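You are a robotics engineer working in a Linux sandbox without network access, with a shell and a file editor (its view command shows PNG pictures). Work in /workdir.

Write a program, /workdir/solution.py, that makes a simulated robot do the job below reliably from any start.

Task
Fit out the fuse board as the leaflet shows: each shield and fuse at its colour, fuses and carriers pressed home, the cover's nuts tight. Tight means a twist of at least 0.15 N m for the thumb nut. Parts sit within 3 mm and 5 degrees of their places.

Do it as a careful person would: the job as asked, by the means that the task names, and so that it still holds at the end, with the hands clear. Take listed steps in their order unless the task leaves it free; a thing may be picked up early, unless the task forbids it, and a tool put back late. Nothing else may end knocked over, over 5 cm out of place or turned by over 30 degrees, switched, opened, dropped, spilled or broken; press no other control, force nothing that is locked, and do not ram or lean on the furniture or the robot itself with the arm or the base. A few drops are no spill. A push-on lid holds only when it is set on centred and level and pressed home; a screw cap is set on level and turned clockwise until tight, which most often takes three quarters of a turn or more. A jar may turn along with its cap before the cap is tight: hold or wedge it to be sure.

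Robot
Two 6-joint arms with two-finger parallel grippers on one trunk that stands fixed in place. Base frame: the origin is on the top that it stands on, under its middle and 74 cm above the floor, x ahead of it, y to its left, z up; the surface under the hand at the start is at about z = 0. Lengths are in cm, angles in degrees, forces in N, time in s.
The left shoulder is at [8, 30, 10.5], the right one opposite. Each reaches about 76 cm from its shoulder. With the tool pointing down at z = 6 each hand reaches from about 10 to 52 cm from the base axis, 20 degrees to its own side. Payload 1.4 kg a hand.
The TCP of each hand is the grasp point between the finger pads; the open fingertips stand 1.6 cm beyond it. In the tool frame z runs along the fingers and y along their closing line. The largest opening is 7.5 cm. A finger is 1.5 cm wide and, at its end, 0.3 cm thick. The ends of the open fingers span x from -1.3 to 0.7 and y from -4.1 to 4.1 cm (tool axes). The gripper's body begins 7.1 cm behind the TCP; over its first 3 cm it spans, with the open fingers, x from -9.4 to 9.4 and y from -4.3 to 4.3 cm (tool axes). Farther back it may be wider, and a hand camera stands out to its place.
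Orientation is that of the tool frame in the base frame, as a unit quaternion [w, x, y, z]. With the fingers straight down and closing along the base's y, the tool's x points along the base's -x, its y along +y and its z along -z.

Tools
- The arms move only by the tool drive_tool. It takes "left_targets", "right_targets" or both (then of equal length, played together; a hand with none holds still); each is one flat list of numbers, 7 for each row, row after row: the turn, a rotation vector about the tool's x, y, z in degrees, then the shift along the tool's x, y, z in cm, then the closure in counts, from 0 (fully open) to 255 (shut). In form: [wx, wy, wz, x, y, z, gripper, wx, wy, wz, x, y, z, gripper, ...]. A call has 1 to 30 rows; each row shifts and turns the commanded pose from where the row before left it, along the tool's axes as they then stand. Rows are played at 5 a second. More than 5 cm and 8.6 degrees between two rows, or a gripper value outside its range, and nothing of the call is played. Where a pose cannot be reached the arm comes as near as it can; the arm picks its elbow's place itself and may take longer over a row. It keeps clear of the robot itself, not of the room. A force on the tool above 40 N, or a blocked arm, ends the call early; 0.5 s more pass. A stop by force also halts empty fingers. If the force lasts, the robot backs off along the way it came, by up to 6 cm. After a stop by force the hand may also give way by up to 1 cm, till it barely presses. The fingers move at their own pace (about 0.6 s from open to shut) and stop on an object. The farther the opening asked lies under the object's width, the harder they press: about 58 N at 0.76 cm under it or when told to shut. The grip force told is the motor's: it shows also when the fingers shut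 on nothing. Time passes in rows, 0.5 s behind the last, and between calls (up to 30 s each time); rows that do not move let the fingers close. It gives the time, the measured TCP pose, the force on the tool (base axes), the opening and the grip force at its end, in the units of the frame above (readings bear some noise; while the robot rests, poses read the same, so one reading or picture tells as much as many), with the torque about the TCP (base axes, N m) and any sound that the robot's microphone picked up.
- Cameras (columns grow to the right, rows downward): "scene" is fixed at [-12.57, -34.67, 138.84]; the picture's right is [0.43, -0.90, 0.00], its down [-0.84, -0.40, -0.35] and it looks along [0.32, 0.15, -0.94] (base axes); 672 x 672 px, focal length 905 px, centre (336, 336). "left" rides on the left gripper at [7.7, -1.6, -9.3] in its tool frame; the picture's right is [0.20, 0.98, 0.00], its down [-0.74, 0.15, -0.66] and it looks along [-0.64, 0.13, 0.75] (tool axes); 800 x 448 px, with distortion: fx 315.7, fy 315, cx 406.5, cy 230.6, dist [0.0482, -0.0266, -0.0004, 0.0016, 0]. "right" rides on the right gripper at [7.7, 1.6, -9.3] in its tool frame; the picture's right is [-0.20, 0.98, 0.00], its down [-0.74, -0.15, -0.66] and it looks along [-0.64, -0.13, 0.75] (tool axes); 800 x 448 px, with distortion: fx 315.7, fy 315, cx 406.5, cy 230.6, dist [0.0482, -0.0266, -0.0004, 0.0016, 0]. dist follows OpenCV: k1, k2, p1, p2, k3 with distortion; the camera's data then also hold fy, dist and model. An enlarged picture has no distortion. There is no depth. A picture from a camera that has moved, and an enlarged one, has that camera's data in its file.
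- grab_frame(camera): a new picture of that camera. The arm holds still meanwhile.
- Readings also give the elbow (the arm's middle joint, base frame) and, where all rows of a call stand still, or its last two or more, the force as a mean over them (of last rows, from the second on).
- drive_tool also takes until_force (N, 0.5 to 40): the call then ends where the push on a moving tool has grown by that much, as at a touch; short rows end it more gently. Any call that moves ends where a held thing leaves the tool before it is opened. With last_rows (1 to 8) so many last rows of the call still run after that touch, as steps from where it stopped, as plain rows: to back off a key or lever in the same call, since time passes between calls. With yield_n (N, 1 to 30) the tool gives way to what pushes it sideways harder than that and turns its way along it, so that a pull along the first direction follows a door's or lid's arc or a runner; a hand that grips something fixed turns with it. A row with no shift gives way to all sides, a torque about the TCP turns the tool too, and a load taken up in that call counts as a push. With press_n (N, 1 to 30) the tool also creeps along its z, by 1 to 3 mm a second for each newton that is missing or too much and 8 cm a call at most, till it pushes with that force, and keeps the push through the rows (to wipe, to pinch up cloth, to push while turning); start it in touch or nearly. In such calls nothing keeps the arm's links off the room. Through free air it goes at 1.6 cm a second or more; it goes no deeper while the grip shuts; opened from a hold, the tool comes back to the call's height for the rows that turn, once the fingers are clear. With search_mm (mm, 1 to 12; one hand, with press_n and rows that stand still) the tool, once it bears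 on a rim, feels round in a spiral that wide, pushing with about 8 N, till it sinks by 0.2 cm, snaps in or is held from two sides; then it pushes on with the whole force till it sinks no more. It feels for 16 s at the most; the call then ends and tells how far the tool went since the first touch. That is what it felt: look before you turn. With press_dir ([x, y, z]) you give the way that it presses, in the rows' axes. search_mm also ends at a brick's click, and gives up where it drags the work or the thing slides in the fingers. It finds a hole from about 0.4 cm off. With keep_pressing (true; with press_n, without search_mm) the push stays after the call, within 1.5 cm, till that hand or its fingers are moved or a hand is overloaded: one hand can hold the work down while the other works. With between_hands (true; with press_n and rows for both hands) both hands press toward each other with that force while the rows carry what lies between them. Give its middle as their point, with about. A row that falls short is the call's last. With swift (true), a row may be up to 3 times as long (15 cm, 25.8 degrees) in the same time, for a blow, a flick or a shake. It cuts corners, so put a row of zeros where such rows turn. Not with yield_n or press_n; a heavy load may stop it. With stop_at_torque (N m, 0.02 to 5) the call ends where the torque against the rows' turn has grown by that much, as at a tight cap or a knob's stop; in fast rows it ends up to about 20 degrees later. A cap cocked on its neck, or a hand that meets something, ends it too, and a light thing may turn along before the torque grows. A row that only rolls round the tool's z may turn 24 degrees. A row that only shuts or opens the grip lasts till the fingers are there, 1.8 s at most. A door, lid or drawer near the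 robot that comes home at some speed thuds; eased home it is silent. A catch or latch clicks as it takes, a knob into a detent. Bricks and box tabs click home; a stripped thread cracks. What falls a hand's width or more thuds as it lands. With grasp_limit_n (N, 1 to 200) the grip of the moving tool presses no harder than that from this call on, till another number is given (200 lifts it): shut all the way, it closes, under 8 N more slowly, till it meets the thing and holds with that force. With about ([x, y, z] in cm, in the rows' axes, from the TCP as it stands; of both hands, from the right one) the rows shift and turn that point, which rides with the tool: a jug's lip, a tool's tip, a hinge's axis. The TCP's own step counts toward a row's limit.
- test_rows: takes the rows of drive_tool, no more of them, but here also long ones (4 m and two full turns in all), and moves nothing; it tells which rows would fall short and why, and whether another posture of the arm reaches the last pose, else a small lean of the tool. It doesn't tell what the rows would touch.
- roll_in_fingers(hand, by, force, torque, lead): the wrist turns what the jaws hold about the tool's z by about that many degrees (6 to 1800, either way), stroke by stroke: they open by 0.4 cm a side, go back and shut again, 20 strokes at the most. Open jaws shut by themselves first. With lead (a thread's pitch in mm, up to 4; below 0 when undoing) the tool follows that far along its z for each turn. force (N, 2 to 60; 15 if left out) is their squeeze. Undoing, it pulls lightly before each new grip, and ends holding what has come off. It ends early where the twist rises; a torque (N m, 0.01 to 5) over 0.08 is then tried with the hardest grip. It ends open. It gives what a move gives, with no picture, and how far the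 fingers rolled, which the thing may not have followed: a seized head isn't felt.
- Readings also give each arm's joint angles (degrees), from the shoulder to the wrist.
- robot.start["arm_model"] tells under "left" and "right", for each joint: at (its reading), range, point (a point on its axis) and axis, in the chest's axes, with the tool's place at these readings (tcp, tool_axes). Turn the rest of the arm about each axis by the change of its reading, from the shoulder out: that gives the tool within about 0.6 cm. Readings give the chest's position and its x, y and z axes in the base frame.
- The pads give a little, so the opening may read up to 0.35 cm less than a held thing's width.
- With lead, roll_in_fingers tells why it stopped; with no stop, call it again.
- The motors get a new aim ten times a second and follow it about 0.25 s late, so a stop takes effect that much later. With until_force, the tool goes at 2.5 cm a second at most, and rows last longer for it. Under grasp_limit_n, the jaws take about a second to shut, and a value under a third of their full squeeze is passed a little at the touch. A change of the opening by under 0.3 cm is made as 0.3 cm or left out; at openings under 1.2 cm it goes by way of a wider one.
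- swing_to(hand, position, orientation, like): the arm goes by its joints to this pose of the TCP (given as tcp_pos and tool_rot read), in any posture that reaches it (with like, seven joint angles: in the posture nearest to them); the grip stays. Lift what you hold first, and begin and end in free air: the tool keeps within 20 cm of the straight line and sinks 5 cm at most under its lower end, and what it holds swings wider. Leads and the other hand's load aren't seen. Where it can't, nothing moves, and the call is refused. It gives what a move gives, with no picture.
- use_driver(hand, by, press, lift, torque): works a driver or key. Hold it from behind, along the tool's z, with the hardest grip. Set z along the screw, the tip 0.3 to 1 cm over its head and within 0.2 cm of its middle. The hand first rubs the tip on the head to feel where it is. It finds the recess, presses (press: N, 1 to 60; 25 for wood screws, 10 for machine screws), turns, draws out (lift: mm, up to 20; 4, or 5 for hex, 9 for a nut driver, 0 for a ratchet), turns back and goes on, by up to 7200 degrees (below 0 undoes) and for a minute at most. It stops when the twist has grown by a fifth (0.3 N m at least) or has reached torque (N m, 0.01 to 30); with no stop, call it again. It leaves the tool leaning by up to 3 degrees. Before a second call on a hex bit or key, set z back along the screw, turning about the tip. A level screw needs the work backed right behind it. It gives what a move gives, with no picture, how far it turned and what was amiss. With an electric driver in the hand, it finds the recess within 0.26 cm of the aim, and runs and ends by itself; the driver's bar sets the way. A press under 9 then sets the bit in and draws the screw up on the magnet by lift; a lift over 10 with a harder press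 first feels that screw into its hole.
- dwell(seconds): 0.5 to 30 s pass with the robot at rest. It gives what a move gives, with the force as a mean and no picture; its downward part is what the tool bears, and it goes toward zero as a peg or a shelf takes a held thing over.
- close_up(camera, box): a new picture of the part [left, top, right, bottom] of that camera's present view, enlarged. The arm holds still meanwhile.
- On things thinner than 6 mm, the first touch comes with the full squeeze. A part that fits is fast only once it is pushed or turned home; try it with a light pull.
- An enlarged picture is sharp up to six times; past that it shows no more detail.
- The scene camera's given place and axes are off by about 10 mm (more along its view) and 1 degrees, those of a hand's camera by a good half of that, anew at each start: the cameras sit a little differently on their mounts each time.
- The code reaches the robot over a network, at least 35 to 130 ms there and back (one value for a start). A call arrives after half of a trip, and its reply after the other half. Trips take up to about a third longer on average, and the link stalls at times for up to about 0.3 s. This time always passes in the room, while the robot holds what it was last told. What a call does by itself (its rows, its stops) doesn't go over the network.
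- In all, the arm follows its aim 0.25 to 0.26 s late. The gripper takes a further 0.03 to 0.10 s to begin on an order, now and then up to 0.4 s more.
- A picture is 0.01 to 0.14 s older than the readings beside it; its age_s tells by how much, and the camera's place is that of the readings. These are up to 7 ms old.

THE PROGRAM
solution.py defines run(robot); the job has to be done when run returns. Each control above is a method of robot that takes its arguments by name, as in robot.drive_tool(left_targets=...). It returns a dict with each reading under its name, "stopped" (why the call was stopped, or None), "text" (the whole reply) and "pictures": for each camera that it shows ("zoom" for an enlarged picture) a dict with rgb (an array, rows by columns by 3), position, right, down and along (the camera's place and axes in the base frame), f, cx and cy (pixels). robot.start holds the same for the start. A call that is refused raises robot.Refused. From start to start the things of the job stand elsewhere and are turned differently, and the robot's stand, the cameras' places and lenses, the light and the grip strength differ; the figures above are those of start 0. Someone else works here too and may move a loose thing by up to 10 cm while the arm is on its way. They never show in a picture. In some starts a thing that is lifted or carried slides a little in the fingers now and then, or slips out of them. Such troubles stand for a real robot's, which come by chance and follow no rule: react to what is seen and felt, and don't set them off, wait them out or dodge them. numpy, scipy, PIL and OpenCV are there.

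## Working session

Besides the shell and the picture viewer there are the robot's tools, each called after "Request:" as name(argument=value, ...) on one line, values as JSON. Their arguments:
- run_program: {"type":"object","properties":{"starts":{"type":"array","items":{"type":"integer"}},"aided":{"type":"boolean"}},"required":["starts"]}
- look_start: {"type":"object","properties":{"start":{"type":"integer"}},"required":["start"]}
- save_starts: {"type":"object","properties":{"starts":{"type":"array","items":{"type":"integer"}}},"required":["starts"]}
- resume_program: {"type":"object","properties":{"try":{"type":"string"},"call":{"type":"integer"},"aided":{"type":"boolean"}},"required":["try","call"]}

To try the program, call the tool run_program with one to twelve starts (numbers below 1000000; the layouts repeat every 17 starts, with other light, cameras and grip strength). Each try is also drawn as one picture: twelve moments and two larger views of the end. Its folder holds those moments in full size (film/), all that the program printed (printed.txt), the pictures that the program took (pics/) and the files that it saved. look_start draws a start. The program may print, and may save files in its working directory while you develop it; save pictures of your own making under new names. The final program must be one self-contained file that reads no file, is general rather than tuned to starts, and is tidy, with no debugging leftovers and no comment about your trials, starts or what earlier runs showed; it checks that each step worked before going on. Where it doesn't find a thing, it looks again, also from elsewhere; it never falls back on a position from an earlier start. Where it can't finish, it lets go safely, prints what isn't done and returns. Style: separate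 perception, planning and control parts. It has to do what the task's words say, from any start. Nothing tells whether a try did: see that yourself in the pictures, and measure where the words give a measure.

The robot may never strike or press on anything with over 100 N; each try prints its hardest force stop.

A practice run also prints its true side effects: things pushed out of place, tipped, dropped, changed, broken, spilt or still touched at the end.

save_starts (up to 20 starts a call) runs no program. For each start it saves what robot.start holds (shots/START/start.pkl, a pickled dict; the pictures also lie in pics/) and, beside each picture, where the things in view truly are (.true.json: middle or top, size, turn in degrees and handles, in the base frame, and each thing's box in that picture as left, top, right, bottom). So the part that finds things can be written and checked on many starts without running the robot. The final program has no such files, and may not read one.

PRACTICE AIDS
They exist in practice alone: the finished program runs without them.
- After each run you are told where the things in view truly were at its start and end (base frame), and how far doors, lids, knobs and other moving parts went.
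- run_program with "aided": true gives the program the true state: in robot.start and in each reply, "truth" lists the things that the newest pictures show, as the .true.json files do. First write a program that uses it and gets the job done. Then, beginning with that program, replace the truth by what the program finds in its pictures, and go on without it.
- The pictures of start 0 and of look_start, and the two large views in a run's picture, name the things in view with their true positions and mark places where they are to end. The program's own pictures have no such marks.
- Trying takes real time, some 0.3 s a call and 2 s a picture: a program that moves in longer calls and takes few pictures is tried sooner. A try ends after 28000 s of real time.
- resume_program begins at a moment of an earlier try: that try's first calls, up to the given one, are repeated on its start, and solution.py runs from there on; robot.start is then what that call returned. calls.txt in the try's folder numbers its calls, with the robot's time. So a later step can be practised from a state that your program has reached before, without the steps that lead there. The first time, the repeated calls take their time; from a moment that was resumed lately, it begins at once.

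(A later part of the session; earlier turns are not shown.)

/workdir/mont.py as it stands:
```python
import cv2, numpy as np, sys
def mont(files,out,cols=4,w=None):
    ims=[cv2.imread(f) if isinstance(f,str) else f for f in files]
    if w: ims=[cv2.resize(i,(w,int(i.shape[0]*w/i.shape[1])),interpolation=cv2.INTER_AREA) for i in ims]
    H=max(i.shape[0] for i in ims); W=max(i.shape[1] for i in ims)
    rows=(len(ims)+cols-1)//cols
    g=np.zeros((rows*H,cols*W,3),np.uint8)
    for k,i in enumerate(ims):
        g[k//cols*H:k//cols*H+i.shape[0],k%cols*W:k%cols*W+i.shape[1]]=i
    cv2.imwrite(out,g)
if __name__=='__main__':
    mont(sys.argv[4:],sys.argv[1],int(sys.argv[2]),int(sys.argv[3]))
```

View /workdir/v/f0.png

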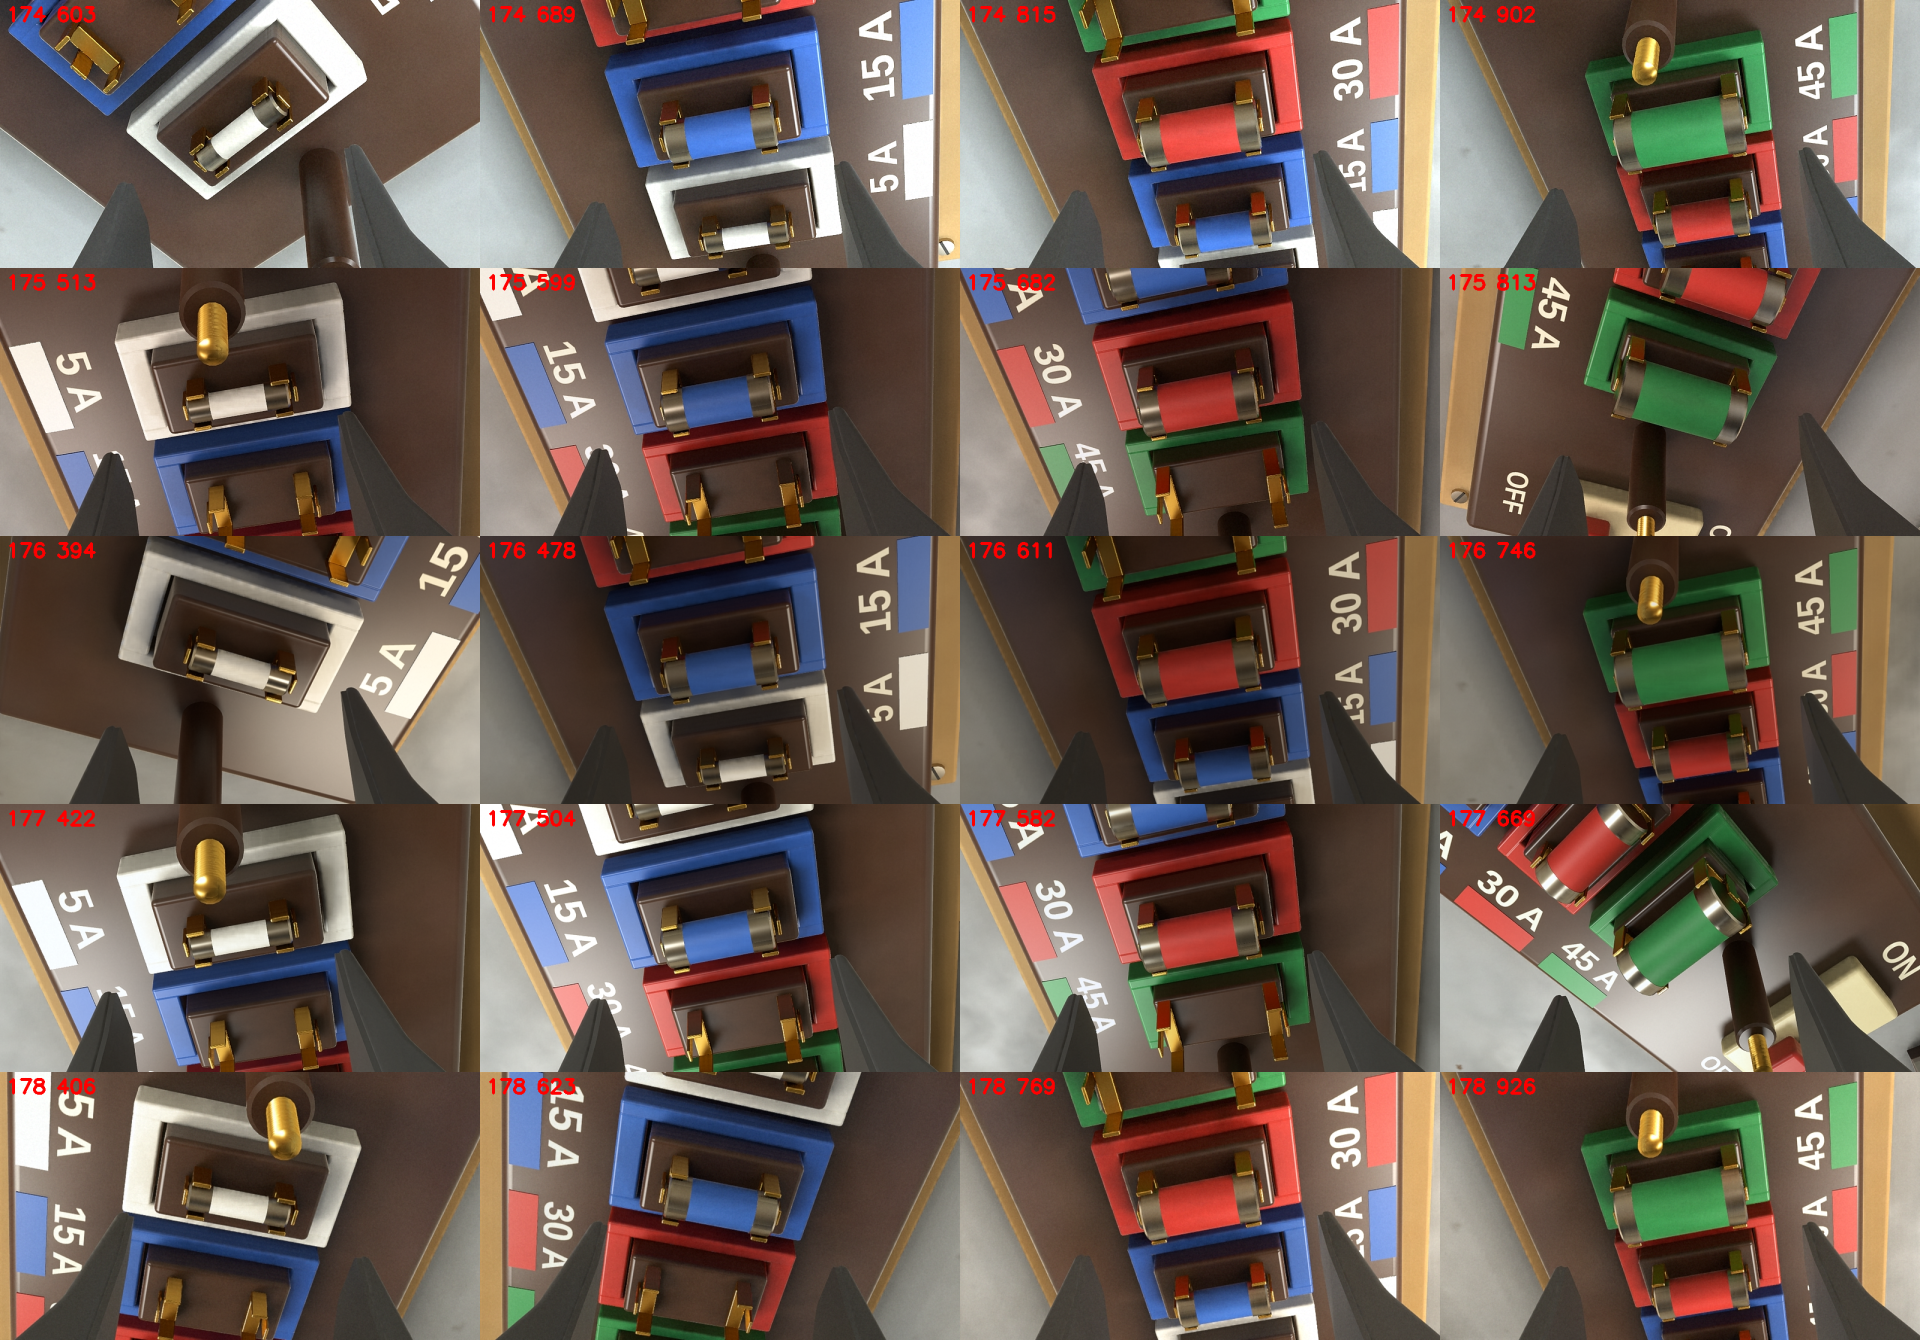

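View /workdir/v/f1.png

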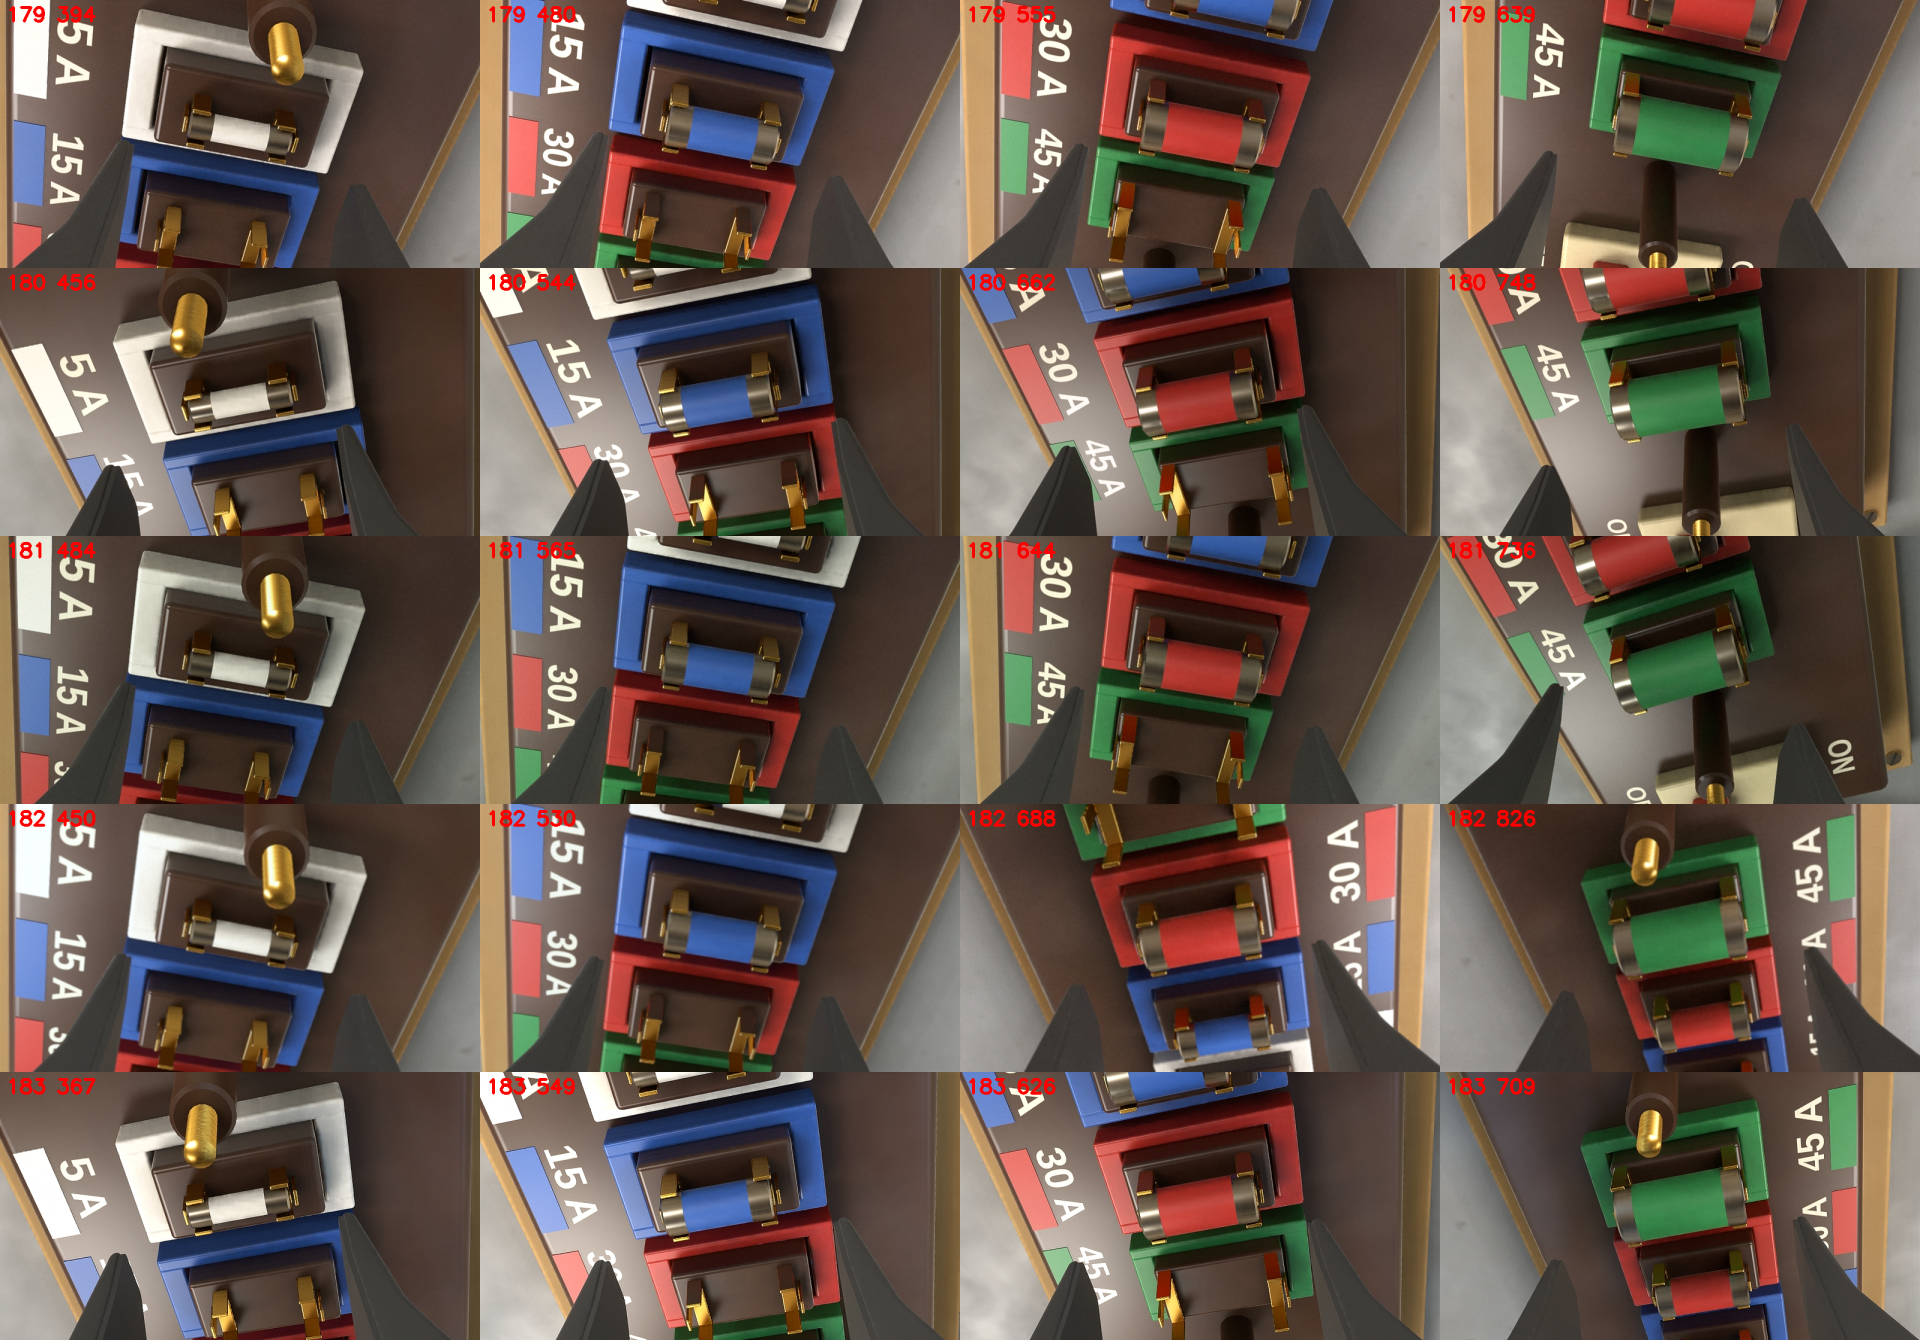

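```bash
cd /workdir && cat > dev/fm2.py <<'E'
import sys,glob,os
sys.path.insert(0,'/workdir')
from mont import mont
import cv2
L={174:[1186,1494,1738],175:[1117,1377,1562],176:[1087,1427,1660],177:[1012,1241,1413],178:[1414,1666,1928],179:[924,1176,1440],180:[1194,1490,1750],181:[1095,1363,1616],182:[1085,1361,1611],183:[993,1232,1477]}
ims=[]
for k in L:
    for n in L[k][:1]:
        f=[p for p in glob.glob('runs/080_start%d/pics/*_zoom.png'%k) if int(os.path.basename(p).split('_')[0])==n][0]
        im=cv2.imread(f); cv2.putText(im,'%d %d'%(k,n),(10,35),0,1.1,(0,0,255),3); ims.append(im)
mont(ims,'v/c0.png',4,480)
E
python3 dev/fm2.py; ls runs/080_start174/film; tail -n 40 runs/080_start174/printed.txt
```

```text
00_0s.png
01_46s.png
02_120s.png
03_225s.png
04_344s.png
05_523s.png
06_718s.png
07_884s.png
08_1090s.png
09_1490s.png
10_1832s.png
11_2192s.png
Trying again: the nut isn't where it was
The fuse board is fitted out.
```

View /workdir/runs/080_start174/film.png

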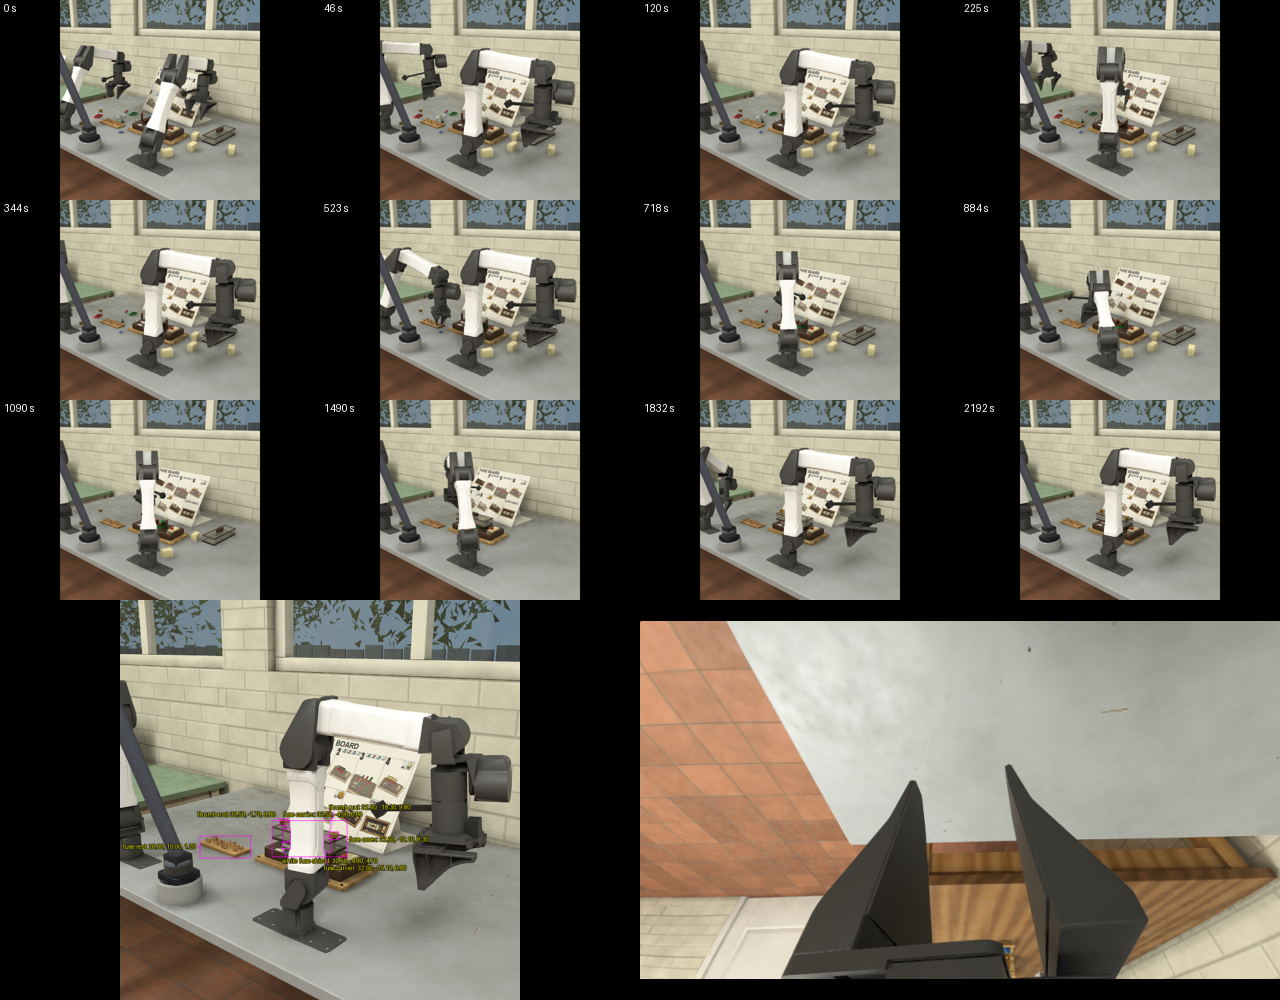

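View /workdir/v/c0.png

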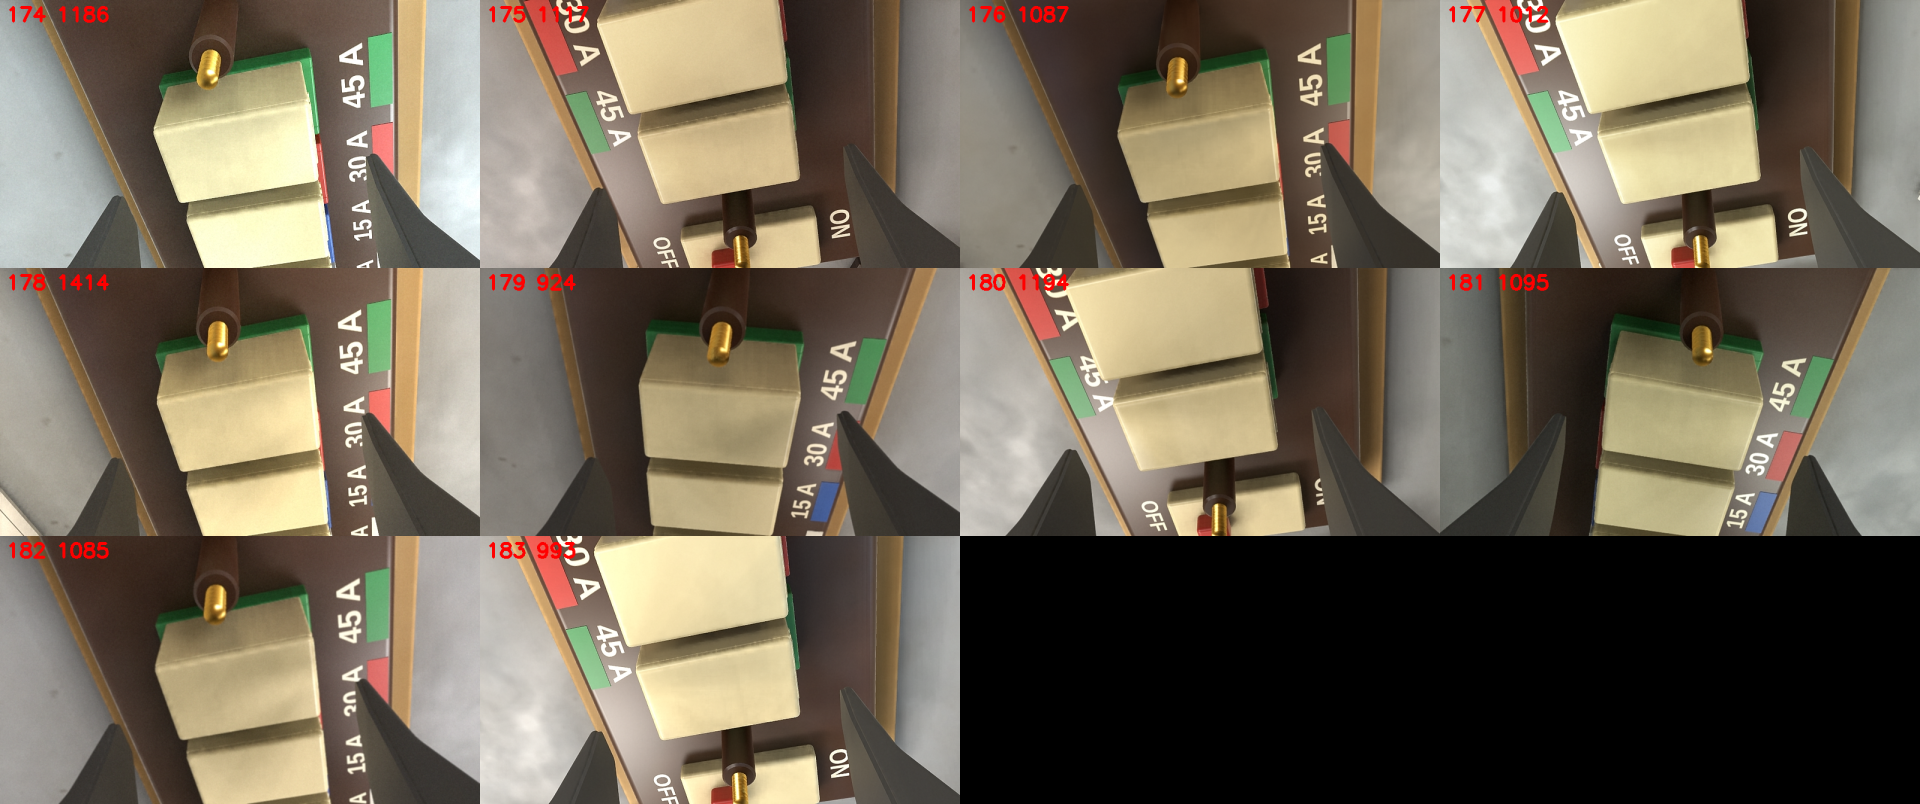

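```bash
cd /workdir && cat > dev/fm3.py <<'E'
import sys,glob,os
sys.path.insert(0,'/workdir')
from mont import mont
import cv2
L=[(174,965),(174,1028),(174,1093),(174,1494),(174,1738),(175,1562),(176,1660),(177,1413),(178,1928),(179,1440),(180,1750),(181,1616),(182,1611),(183,1477)]
ims=[]
for k,n in L:
    f=[p for p in glob.glob('runs/080_start%d/pics/*_zoom.png'%k) if int(os.path.basename(p).split('_')[0])==n][0]
    im=cv2.imread(f); cv2.putText(im,'%d %d'%(k,n),(10,35),0,1.1,(0,0,255),3); ims.append(im)
mont(ims,'v/c1.png',4,480)
E
python3 dev/fm3.py; wc -l solution.py; grep -n "print(" solution.py; grep -n "open(\|imwrite\|np.save\|pickle\|truth" solution.py
```

```text
2806 solution.py
2372:                    print("Looking again:", setback)
2756:                print("Trying again:", setback)
2779:                print("Trying again:", setback)
2793:                print("Not parked:", setback)
2803:        print("Stopped:", setback)
2806:    print("Not done: " + ", ".join(undone) if undone else "The fuse board is fitted out.")
```

View /workdir/v/c1.png

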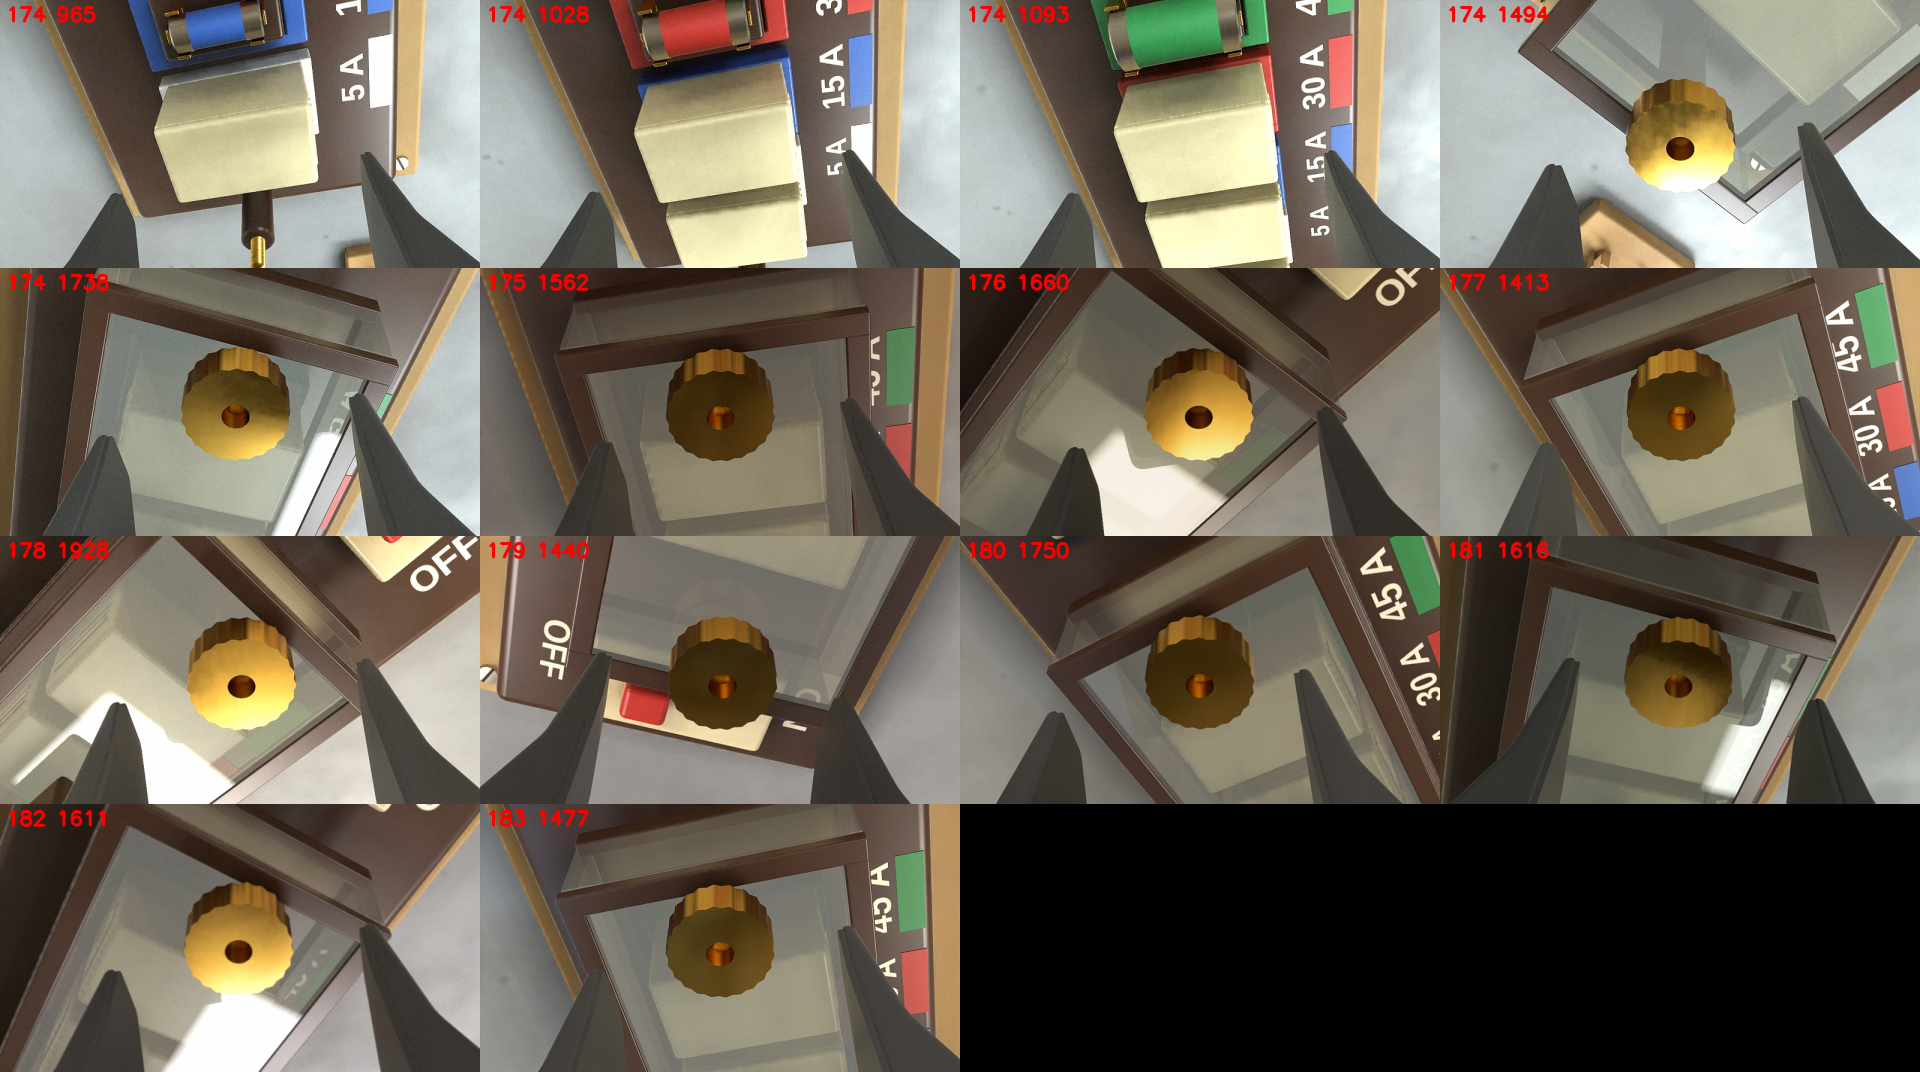

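Request:
run_program(starts=[184,185,186,187,188,189,190])

```text
start 184: the program ran to its end; ended at 2192 s after 1632 calls; force stops 0; side effects: none; picture: runs/081_start184/film.png
truly, at the start (base frame, cm): white fuse shield middle [46.3, 39.1, 0.5], turned -109.0 degrees; blue fuse shield middle [31.6, 36.7, 0.5], turned -91.0 degrees; red fuse shield middle [44.8, 50.9, 0.5], turned -143.0 degrees; green fuse shield middle [36.6, 48.1, 0.5], turned -74.0 degrees; fuse cover middle [40.2, -10.0, 2.6], turned 96.0 degrees; white cartridge fuse middle [34.8, 48.6, 1.3], turned 3.0 degrees; blue cartridge fuse middle [21.9, 28.2, 0.5], turned 79.0 degrees; red cartridge fuse middle [44.4, 40.0, 1.6], turned 22.0 degrees; green cartridge fuse middle [22.6, 48.3, 1.5], turned -65.0 degrees; fuse carrier middle [19.5, 9.7, 1.6], turned -38.0 degrees; fuse carrier middle [9.4, -2.7, 1.6], turned -165.0 degrees; fuse carrier middle [19.7, -11.1, 1.6], turned -78.0 degrees; fuse carrier middle [21.0, -23.3, 1.6], turned 39.0 degrees; thumb nut middle [17.1, 56.0, 0.7], turned -157.0 degrees; thumb nut middle [9.8, 48.5, 0.7], turned 105.0 degrees; fuse rest middle [26.1, 49.1, 1.2], turned -76.0 degrees
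truly, at the end (base frame, cm): white fuse shield middle [32.6, 25.1, 4.7], turned 90.0 degrees; blue fuse shield middle [32.6, 21.7, 4.7], turned -90.0 degrees; red fuse shield middle [32.5, 18.3, 4.7], turned 90.0 degrees; green fuse shield middle [32.5, 14.8, 4.7], turned 90.0 degrees; fuse cover middle [32.5, 19.9, 8.3], turned 90.0 degrees; white cartridge fuse middle [32.5, 25.1, 6.5], turned -90.0 degrees; red cartridge fuse middle [32.5, 18.3, 6.8], turned -90.0 degrees; green cartridge fuse middle [32.5, 14.9, 7.0], turned -90.0 degrees; fuse carrier middle [32.5, 25.1, 6.8], turned 90.0 degrees; fuse carrier middle [32.5, 18.3, 6.8], turned -90.0 degrees; fuse carrier middle [32.5, 21.7, 6.8], turned -90.0 degrees; fuse carrier middle [32.5, 14.9, 6.8], turned -90.0 degrees; thumb nut middle [32.5, 28.3, 9.8], turned 96.0 degrees; thumb nut middle [32.5, 11.7, 9.8], turned 180.0 degrees; fuse rest middle [26.1, 49.1, 1.2], turned -76.0 degrees
Trying again: the red shield has gone
The fuse board is fitted out.

start 185: the program ran to its end; ended at 2133 s after 1972 calls; force stops 1, the hardest at 40 N; side effects: none; picture: runs/081_start185/film.png
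truly, at the start (base frame, cm): white fuse shield middle [44.7, 56.2, 0.5], turned -86.0 degrees; blue fuse shield middle [48.4, 41.3, 0.5], turned -132.0 degrees; red fuse shield middle [49.8, 74.4, 0.5], turned -4.0 degrees; green fuse shield middle [36.2, 59.1, 0.5], turned -58.0 degrees; fuse cover middle [47.4, 1.8, 2.6], turned 128.0 degrees; white cartridge fuse middle [34.6, 57.0, 1.3], turned -137.0 degrees; blue cartridge fuse middle [37.9, 47.4, 0.5], turned 126.0 degrees; red cartridge fuse middle [20.7, 64.8, 0.6], turned -124.0 degrees; green cartridge fuse middle [25.3, 53.1, 0.8], turned -166.0 degrees; fuse carrier middle [14.0, 25.0, 1.6], turned 38.0 degrees; fuse carrier middle [17.1, 7.2, 1.6], turned -135.0 degrees; fuse carrier middle [32.8, 4.9, 1.6], turned -126.0 degrees; fuse carrier middle [10.1, 3.3, 1.6], turned 28.0 degrees; thumb nut middle [37.8, 67.4, 0.7], turned -38.0 degrees; thumb nut middle [12.6, 59.8, 0.7], turned -70.0 degrees; fuse rest middle [21.0, 53.9, 1.2], turned -71.0 degrees
truly, at the end (base frame, cm): white fuse shield middle [32.6, 35.1, 4.7], turned -90.0 degrees; blue fuse shield middle [32.5, 31.6, 4.7], turned 90.0 degrees; red fuse shield middle [32.5, 28.2, 4.7], turned 90.0 degrees; green fuse shield middle [32.6, 24.9, 4.7], turned 90.0 degrees; fuse cover middle [32.5, 30.0, 8.4], turned 90.0 degrees; white cartridge fuse middle [32.5, 35.1, 6.5], turned 90.0 degrees; blue cartridge fuse middle [32.5, 31.7, 6.7], turned -90.0 degrees; red cartridge fuse middle [32.5, 28.3, 6.8], turned 90.0 degrees; green cartridge fuse middle [32.5, 24.9, 7.0], turned 90.0 degrees; fuse carrier middle [32.5, 24.9, 6.8], turned 90.0 degrees; fuse carrier middle [32.5, 31.7, 6.8], turned 90.0 degrees; fuse carrier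 middle [32.5, 35.1, 6.8], turned -90.0 degrees; fuse carrier middle [32.5, 28.3, 6.8], turned -90.0 degrees; thumb nut middle [34.0, 39.1, 10.0], turned -71.0 degrees; thumb nut middle [34.3, 34.2, 9.9], turned -142.0 degrees; fuse rest middle [20.9, 53.9, 1.2], turned -72.0 degrees
Trying again: the left arm stopped: out of reach
Trying again: the left arm stopped: out of reach
Trying again: the left arm stopped: out of reach
Trying again: the left arm stopped: out of reach
Trying again: the left arm stopped: out of reach
Trying again: the left arm stopped: out of reach
Trying again: the left arm stopped: stopped in row 4 (left hand): the held thing left the tool; the commanded pose is now the measured one
Trying again: the left nut isn't in its seat
Trying again: the nut has gone
Trying again: the left nut isn't home
Trying again: the left nut isn't in its seat
Trying again: the nut isn't where it was
Trying again: no hand can take the nut
Trying again: the nut isn't where it was
Trying again: no hand can take the nut
Trying again: the left nut isn't home
Trying again: the left nut isn't in its seat
Trying again: no hand can take the nut
Trying again: the nut isn't where it was
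Trying again: the nut isn't where it was
Trying again: the nut isn't where it was
Trying again: no hand can take the nut
Trying again: no hand can take the nut
Trying again: the nut isn't where it was
Trying again: no hand can take the nut
Trying again: the nut can't be found
Trying again: no hand can take the nut
Trying again: the nut isn't where it was
Stopped: the left nut couldn't be fitted
Not done: left nut, right nut

start 186: the program ran to its end; ended at 2171 s after 1687 calls; force stops 0; side effects: none; picture: runs/081_start186/film.png
truly, at the start (base frame, cm): white fuse shield middle [51.6, 3.0, 0.5], turned 85.0 degrees; blue fuse shield middle [37.9, -13.6, 0.5], turned -110.0 degrees; red fuse shield middle [36.1, 13.2, 0.5], turned -10.0 degrees; green fuse shield middle [38.1, -3.8, 0.5], turned -77.0 degrees; fuse cover middle [55.1, -55.4, 2.6], turned -18.0 degrees; white cartridge fuse middle [30.8, 0.4, 0.3], turned 161.0 degrees; blue cartridge fuse middle [17.0, -20.5, 0.5], turned -32.0 degrees; red cartridge fuse middle [13.7, -0.2, 0.6], turned -37.0 degrees; green cartridge fuse middle [32.1, -1.9, 0.8], turned -22.0 degrees; fuse carrier middle [11.8, -46.1, 1.6], turned 88.0 degrees; fuse carrier middle [34.6, -53.8, 1.6], turned 104.0 degrees; fuse carrier middle [41.4, -53.2, 1.6], turned -18.0 degrees; fuse carrier middle [8.0, -59.8, 1.6], turned -144.0 degrees; thumb nut middle [38.7, 20.2, 0.7], turned 167.0 degrees; thumb nut middle [16.6, 15.2, 0.7], turned 16.0 degrees; fuse board leaflet middle [52.9, -23.2, 13.3], turned -89.0 degrees
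truly, at the end (base frame, cm): white fuse shield middle [32.6, -24.9, 4.7], turned -90.0 degrees; red fuse shield middle [32.4, -31.7, 4.7], turned 90.0 degrees; fuse cover middle [32.6, -29.9, 8.3], turned -90.0 degrees; fuse carrier middle [32.5, -31.7, 6.8], turned 90.0 degrees; fuse carrier middle [32.5, -24.9, 6.8], turned -90.0 degrees; fuse carrier middle [32.5, -35.1, 6.8], turned -90.0 degrees; fuse carrier middle [32.5, -28.3, 6.8], turned -90.0 degrees; thumb nut middle [32.5, -38.3, 9.8], turned 37.0 degrees; thumb nut middle [32.5, -21.7, 9.8], turned -61.0 degrees
Trying again: the fingers didn't get hold of the blue shield
The fuse board is fitted out.

start 187: the program ran to its end; ended at 2028 s after 1528 calls; force stops 0; side effects: none; picture: runs/081_start187/film.png
truly, at the start (base frame, cm): white fuse shield middle [58.0, 8.9, 0.5], turned -147.0 degrees; blue fuse shield middle [41.4, 16.0, 0.5], turned 178.0 degrees; red fuse shield middle [39.6, 28.8, 0.5], turned -10.0 degrees; green fuse shield middle [46.2, 7.9, 0.5], turned -134.0 degrees; fuse cover middle [37.6, -43.1, 2.6], turned -67.0 degrees; white cartridge fuse middle [36.3, 10.3, 0.3], turned -61.0 degrees; blue cartridge fuse middle [23.4, 13.6, 0.5], turned 46.0 degrees; red cartridge fuse middle [13.7, 6.6, 1.9], turned -72.0 degrees; green cartridge fuse middle [15.9, -0.3, 2.1], turned -72.0 degrees; fuse carrier middle [16.3, -21.5, 1.6], turned -162.0 degrees; fuse carrier middle [22.5, -35.8, 1.6], turned -54.0 degrees; fuse carrier middle [21.8, -42.5, 1.6], turned 97.0 degrees; fuse carrier middle [20.1, -49.6, 1.6], turned -111.0 degrees; thumb nut middle [18.5, 25.1, 0.7], turned 136.0 degrees; thumb nut middle [11.6, 23.8, 0.7], turned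 -113.0 degrees; fuse board leaflet middle [61.1, -21.4, 13.3], turned -80.0 degrees
truly, at the end (base frame, cm): white fuse shield middle [32.6, -4.9, 4.7], turned -90.0 degrees; blue fuse shield middle [32.6, -8.3, 4.7], turned 90.0 degrees; red fuse shield middle [32.6, -11.6, 4.7], turned -90.0 degrees; green fuse shield middle [32.5, -15.1, 4.7], turned -90.0 degrees; fuse cover middle [32.5, -10.1, 8.3], turned -90.0 degrees; white cartridge fuse middle [32.4, -4.9, 6.5], turned 90.0 degrees; fuse carrier middle [32.5, -15.1, 6.8], turned 90.0 degrees; fuse carrier middle [32.5, -4.9, 6.8], turned 91.0 degrees; fuse carrier middle [32.5, -11.7, 6.8], turned -90.0 degrees; fuse carrier middle [32.5, -8.3, 6.8], turned 90.0 degrees; thumb nut middle [32.5, -1.7, 9.8], turned 13.0 degrees; thumb nut middle [32.5, -18.3, 9.8], turned -79.0 degrees
The fuse board is fitted out.

start 188: the program ran to its end; ended at 1876 s after 1451 calls; force stops 0; side effects: none; picture: runs/081_start188/film.png
truly, at the start (base frame, cm): white fuse shield middle [42.6, 10.2, 0.5], turned -86.0 degrees; blue fuse shield middle [34.9, -2.0, 0.5], turned 43.0 degrees; red fuse shield middle [50.5, 12.5, 0.5], turned -61.0 degrees; green fuse shield middle [33.3, 6.9, 0.5], turned -78.0 degrees; fuse cover middle [46.2, -58.4, 2.6], turned 81.0 degrees; white cartridge fuse middle [41.5, 3.0, 0.3], turned -107.0 degrees; blue cartridge fuse middle [13.8, -1.8, 0.5], turned 152.0 degrees; red cartridge fuse middle [34.3, 15.0, 0.6], turned -24.0 degrees; green cartridge fuse middle [17.9, 7.2, 0.8], turned 84.0 degrees; fuse carrier middle [19.4, -34.0, 1.6], turned -138.0 degrees; fuse carrier middle [22.1, -51.1, 1.6], turned 168.0 degrees; fuse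 carrier middle [29.5, -49.5, 1.6], turned -128.0 degrees; fuse carrier middle [14.8, -59.7, 1.6], turned -39.0 degrees; thumb nut middle [42.1, 26.5, 0.7], turned 63.0 degrees; thumb nut middle [10.6, 14.1, 0.7], turned 119.0 degrees; fuse board leaflet middle [62.6, -23.6, 13.3], turned -80.0 degrees
truly, at the end (base frame, cm): white fuse shield middle [32.5, -15.0, 4.7], turned -90.0 degrees; red fuse shield middle [32.5, -21.8, 4.7], turned -90.0 degrees; fuse cover middle [32.6, -20.0, 8.3], turned 90.0 degrees; white cartridge fuse middle [32.5, -14.9, 6.5], turned -90.0 degrees; fuse carrier middle [32.5, -14.9, 6.8], turned -90.0 degrees; fuse carrier middle [32.5, -21.7, 6.8], turned 90.0 degrees; fuse carrier middle [32.5, -18.3, 6.8], turned 90.0 degrees; fuse carrier middle [32.5, -25.1, 6.8], turned -90.0 degrees; thumb nut middle [32.5, -28.3, 9.8], turned -23.0 degrees; thumb nut middle [32.5, -11.7, 9.8], turned -139.0 degrees
The fuse board is fitted out.

start 189: the program ran to its end; ended at 2175 s after 1640 calls; force stops 0; side effects: none; picture: runs/081_start189/film.png
truly, at the start (base frame, cm): white fuse shield middle [52.4, 21.8, 0.5], turned 101.0 degrees; blue fuse shield middle [41.4, 23.4, 0.5], turned -24.0 degrees; red fuse shield middle [27.5, 34.1, 0.5], turned 4.0 degrees; green fuse shield middle [32.7, 23.5, 0.5], turned -65.0 degrees; fuse cover middle [36.5, -30.5, 2.6], turned -90.0 degrees; white cartridge fuse middle [34.0, 32.5, 0.3], turned 20.0 degrees; blue cartridge fuse middle [27.2, 18.0, 0.5], turned 36.0 degrees; red cartridge fuse middle [18.0, 26.2, 0.6], turned -151.0 degrees; green cartridge fuse middle [11.9, 21.0, 0.8], turned -175.0 degrees; fuse carrier middle [11.9, -7.1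, 1.6], turned -96.0 degrees; fuse carrier middle [24.7, -33.1, 1.6], turned 160.0 degrees; fuse carrier middle [29.9, -36.3, 1.6], turned 7.0 degrees; fuse carrier middle [16.4, -23.6, 1.6], turned -152.0 degrees; thumb nut middle [29.2, 44.9, 0.7], turned -65.0 degrees; thumb nut middle [11.5, 38.9, 0.7], turned -26.0 degrees; fuse rest middle [22.9, 22.2, 1.2], turned -86.0 degrees
truly, at the end (base frame, cm): white fuse shield middle [32.5, 5.1, 4.7], turned 90.0 degrees; blue fuse shield middle [32.5, 1.7, 4.7], turned -90.0 degrees; red fuse shield middle [32.6, -1.7, 4.7], turned -90.0 degrees; green fuse shield middle [32.6, -5.0, 4.7], turned -90.0 degrees; fuse cover middle [32.6, 0.0, 8.3], turned -90.0 degrees; white cartridge fuse middle [32.5, 5.1, 6.5], turned -90.0 degrees; fuse carrier middle [32.5, 5.1, 6.8], turned -90.0 degrees; fuse carrier middle [32.5, -1.7, 6.8], turned -90.0 degrees; fuse carrier middle [32.5, 1.7, 6.8], turned 90.0 degrees; fuse carrier middle [32.5, -5.1, 6.8], turned -90.0 degrees; thumb nut middle [32.5, 8.3, 9.8], turned -57.0 degrees; thumb nut middle [32.5, -8.3, 9.8], turned 133.0 degrees; fuse rest middle [22.8, 22.2, 1.2], turned -87.0 degrees
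Trying again: the fingers didn't get hold of the blue fuse
Trying again: the fingers didn't get hold of the blue fuse
Trying again: no clear way for the left arm
The fuse board is fitted out.

start 190: the program ran to its end; ended at 2088 s after 1594 calls; force stops 0; side effects: none; picture: runs/081_start190/film.png
truly, at the start (base frame, cm): white fuse shield middle [36.1, 4.4, 0.5], turned -103.0 degrees; blue fuse shield middle [46.7, -24.5, 0.5], turned -31.0 degrees; red fuse shield middle [54.0, 5.6, 0.5], turned -73.0 degrees; green fuse shield middle [40.1, -3.1, 0.5], turned -84.0 degrees; fuse cover middle [50.6, -55.1, 2.6], turned 85.0 degrees; white cartridge fuse middle [42.5, -9.6, 0.3], turned -49.0 degrees; blue cartridge fuse middle [38.7, -13.5, 0.5], turned -50.0 degrees; red cartridge fuse middle [19.8, -1.7, 1.9], turned -122.0 degrees; green cartridge fuse middle [34.8, -9.3, 0.8], turned 110.0 degrees; fuse carrier middle [15.2, -43.6, 1.6], turned -43.0 degrees; fuse carrier middle [7.2, -48.7, 1.6], turned -27.0 degrees; fuse carrier middle [11.3, -62.0, 1.6], turned 99.0 degrees; fuse carrier middle [29.6, -59.8, 1.6], turned -138.0 degrees; thumb nut middle [26.9, 15.0, 0.7], turned -173.0 degrees; thumb nut middle [31.3, 11.9, 0.7], turned -40.0 degrees; fuse board leaflet middle [62.0, -21.9, 13.3], turned -88.0 degrees
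truly, at the end (base frame, cm): white fuse shield middle [32.4, -25.0, 4.7], turned 90.0 degrees; red fuse shield middle [32.6, -31.7, 4.7], turned 90.0 degrees; green fuse shield middle [32.5, -35.2, 4.7], turned 90.0 degrees; fuse cover middle [32.6, -29.9, 8.3], turned 90.0 degrees; fuse carrier middle [32.5, -31.7, 6.8], turned -90.0 degrees; fuse carrier middle [32.5, -28.3, 6.8], turned -90.0 degrees; fuse carrier middle [32.5, -24.9, 6.8], turned 90.0 degrees; fuse carrier middle [32.5, -35.1, 6.8], turned -90.0 degrees; thumb nut middle [32.5, -38.3, 9.8], turned 47.0 degrees; thumb nut middle [32.5, -21.7, 9.8], turned 54.0 degrees
Trying again: the carrier has gone
The fuse board is fitted out.
```

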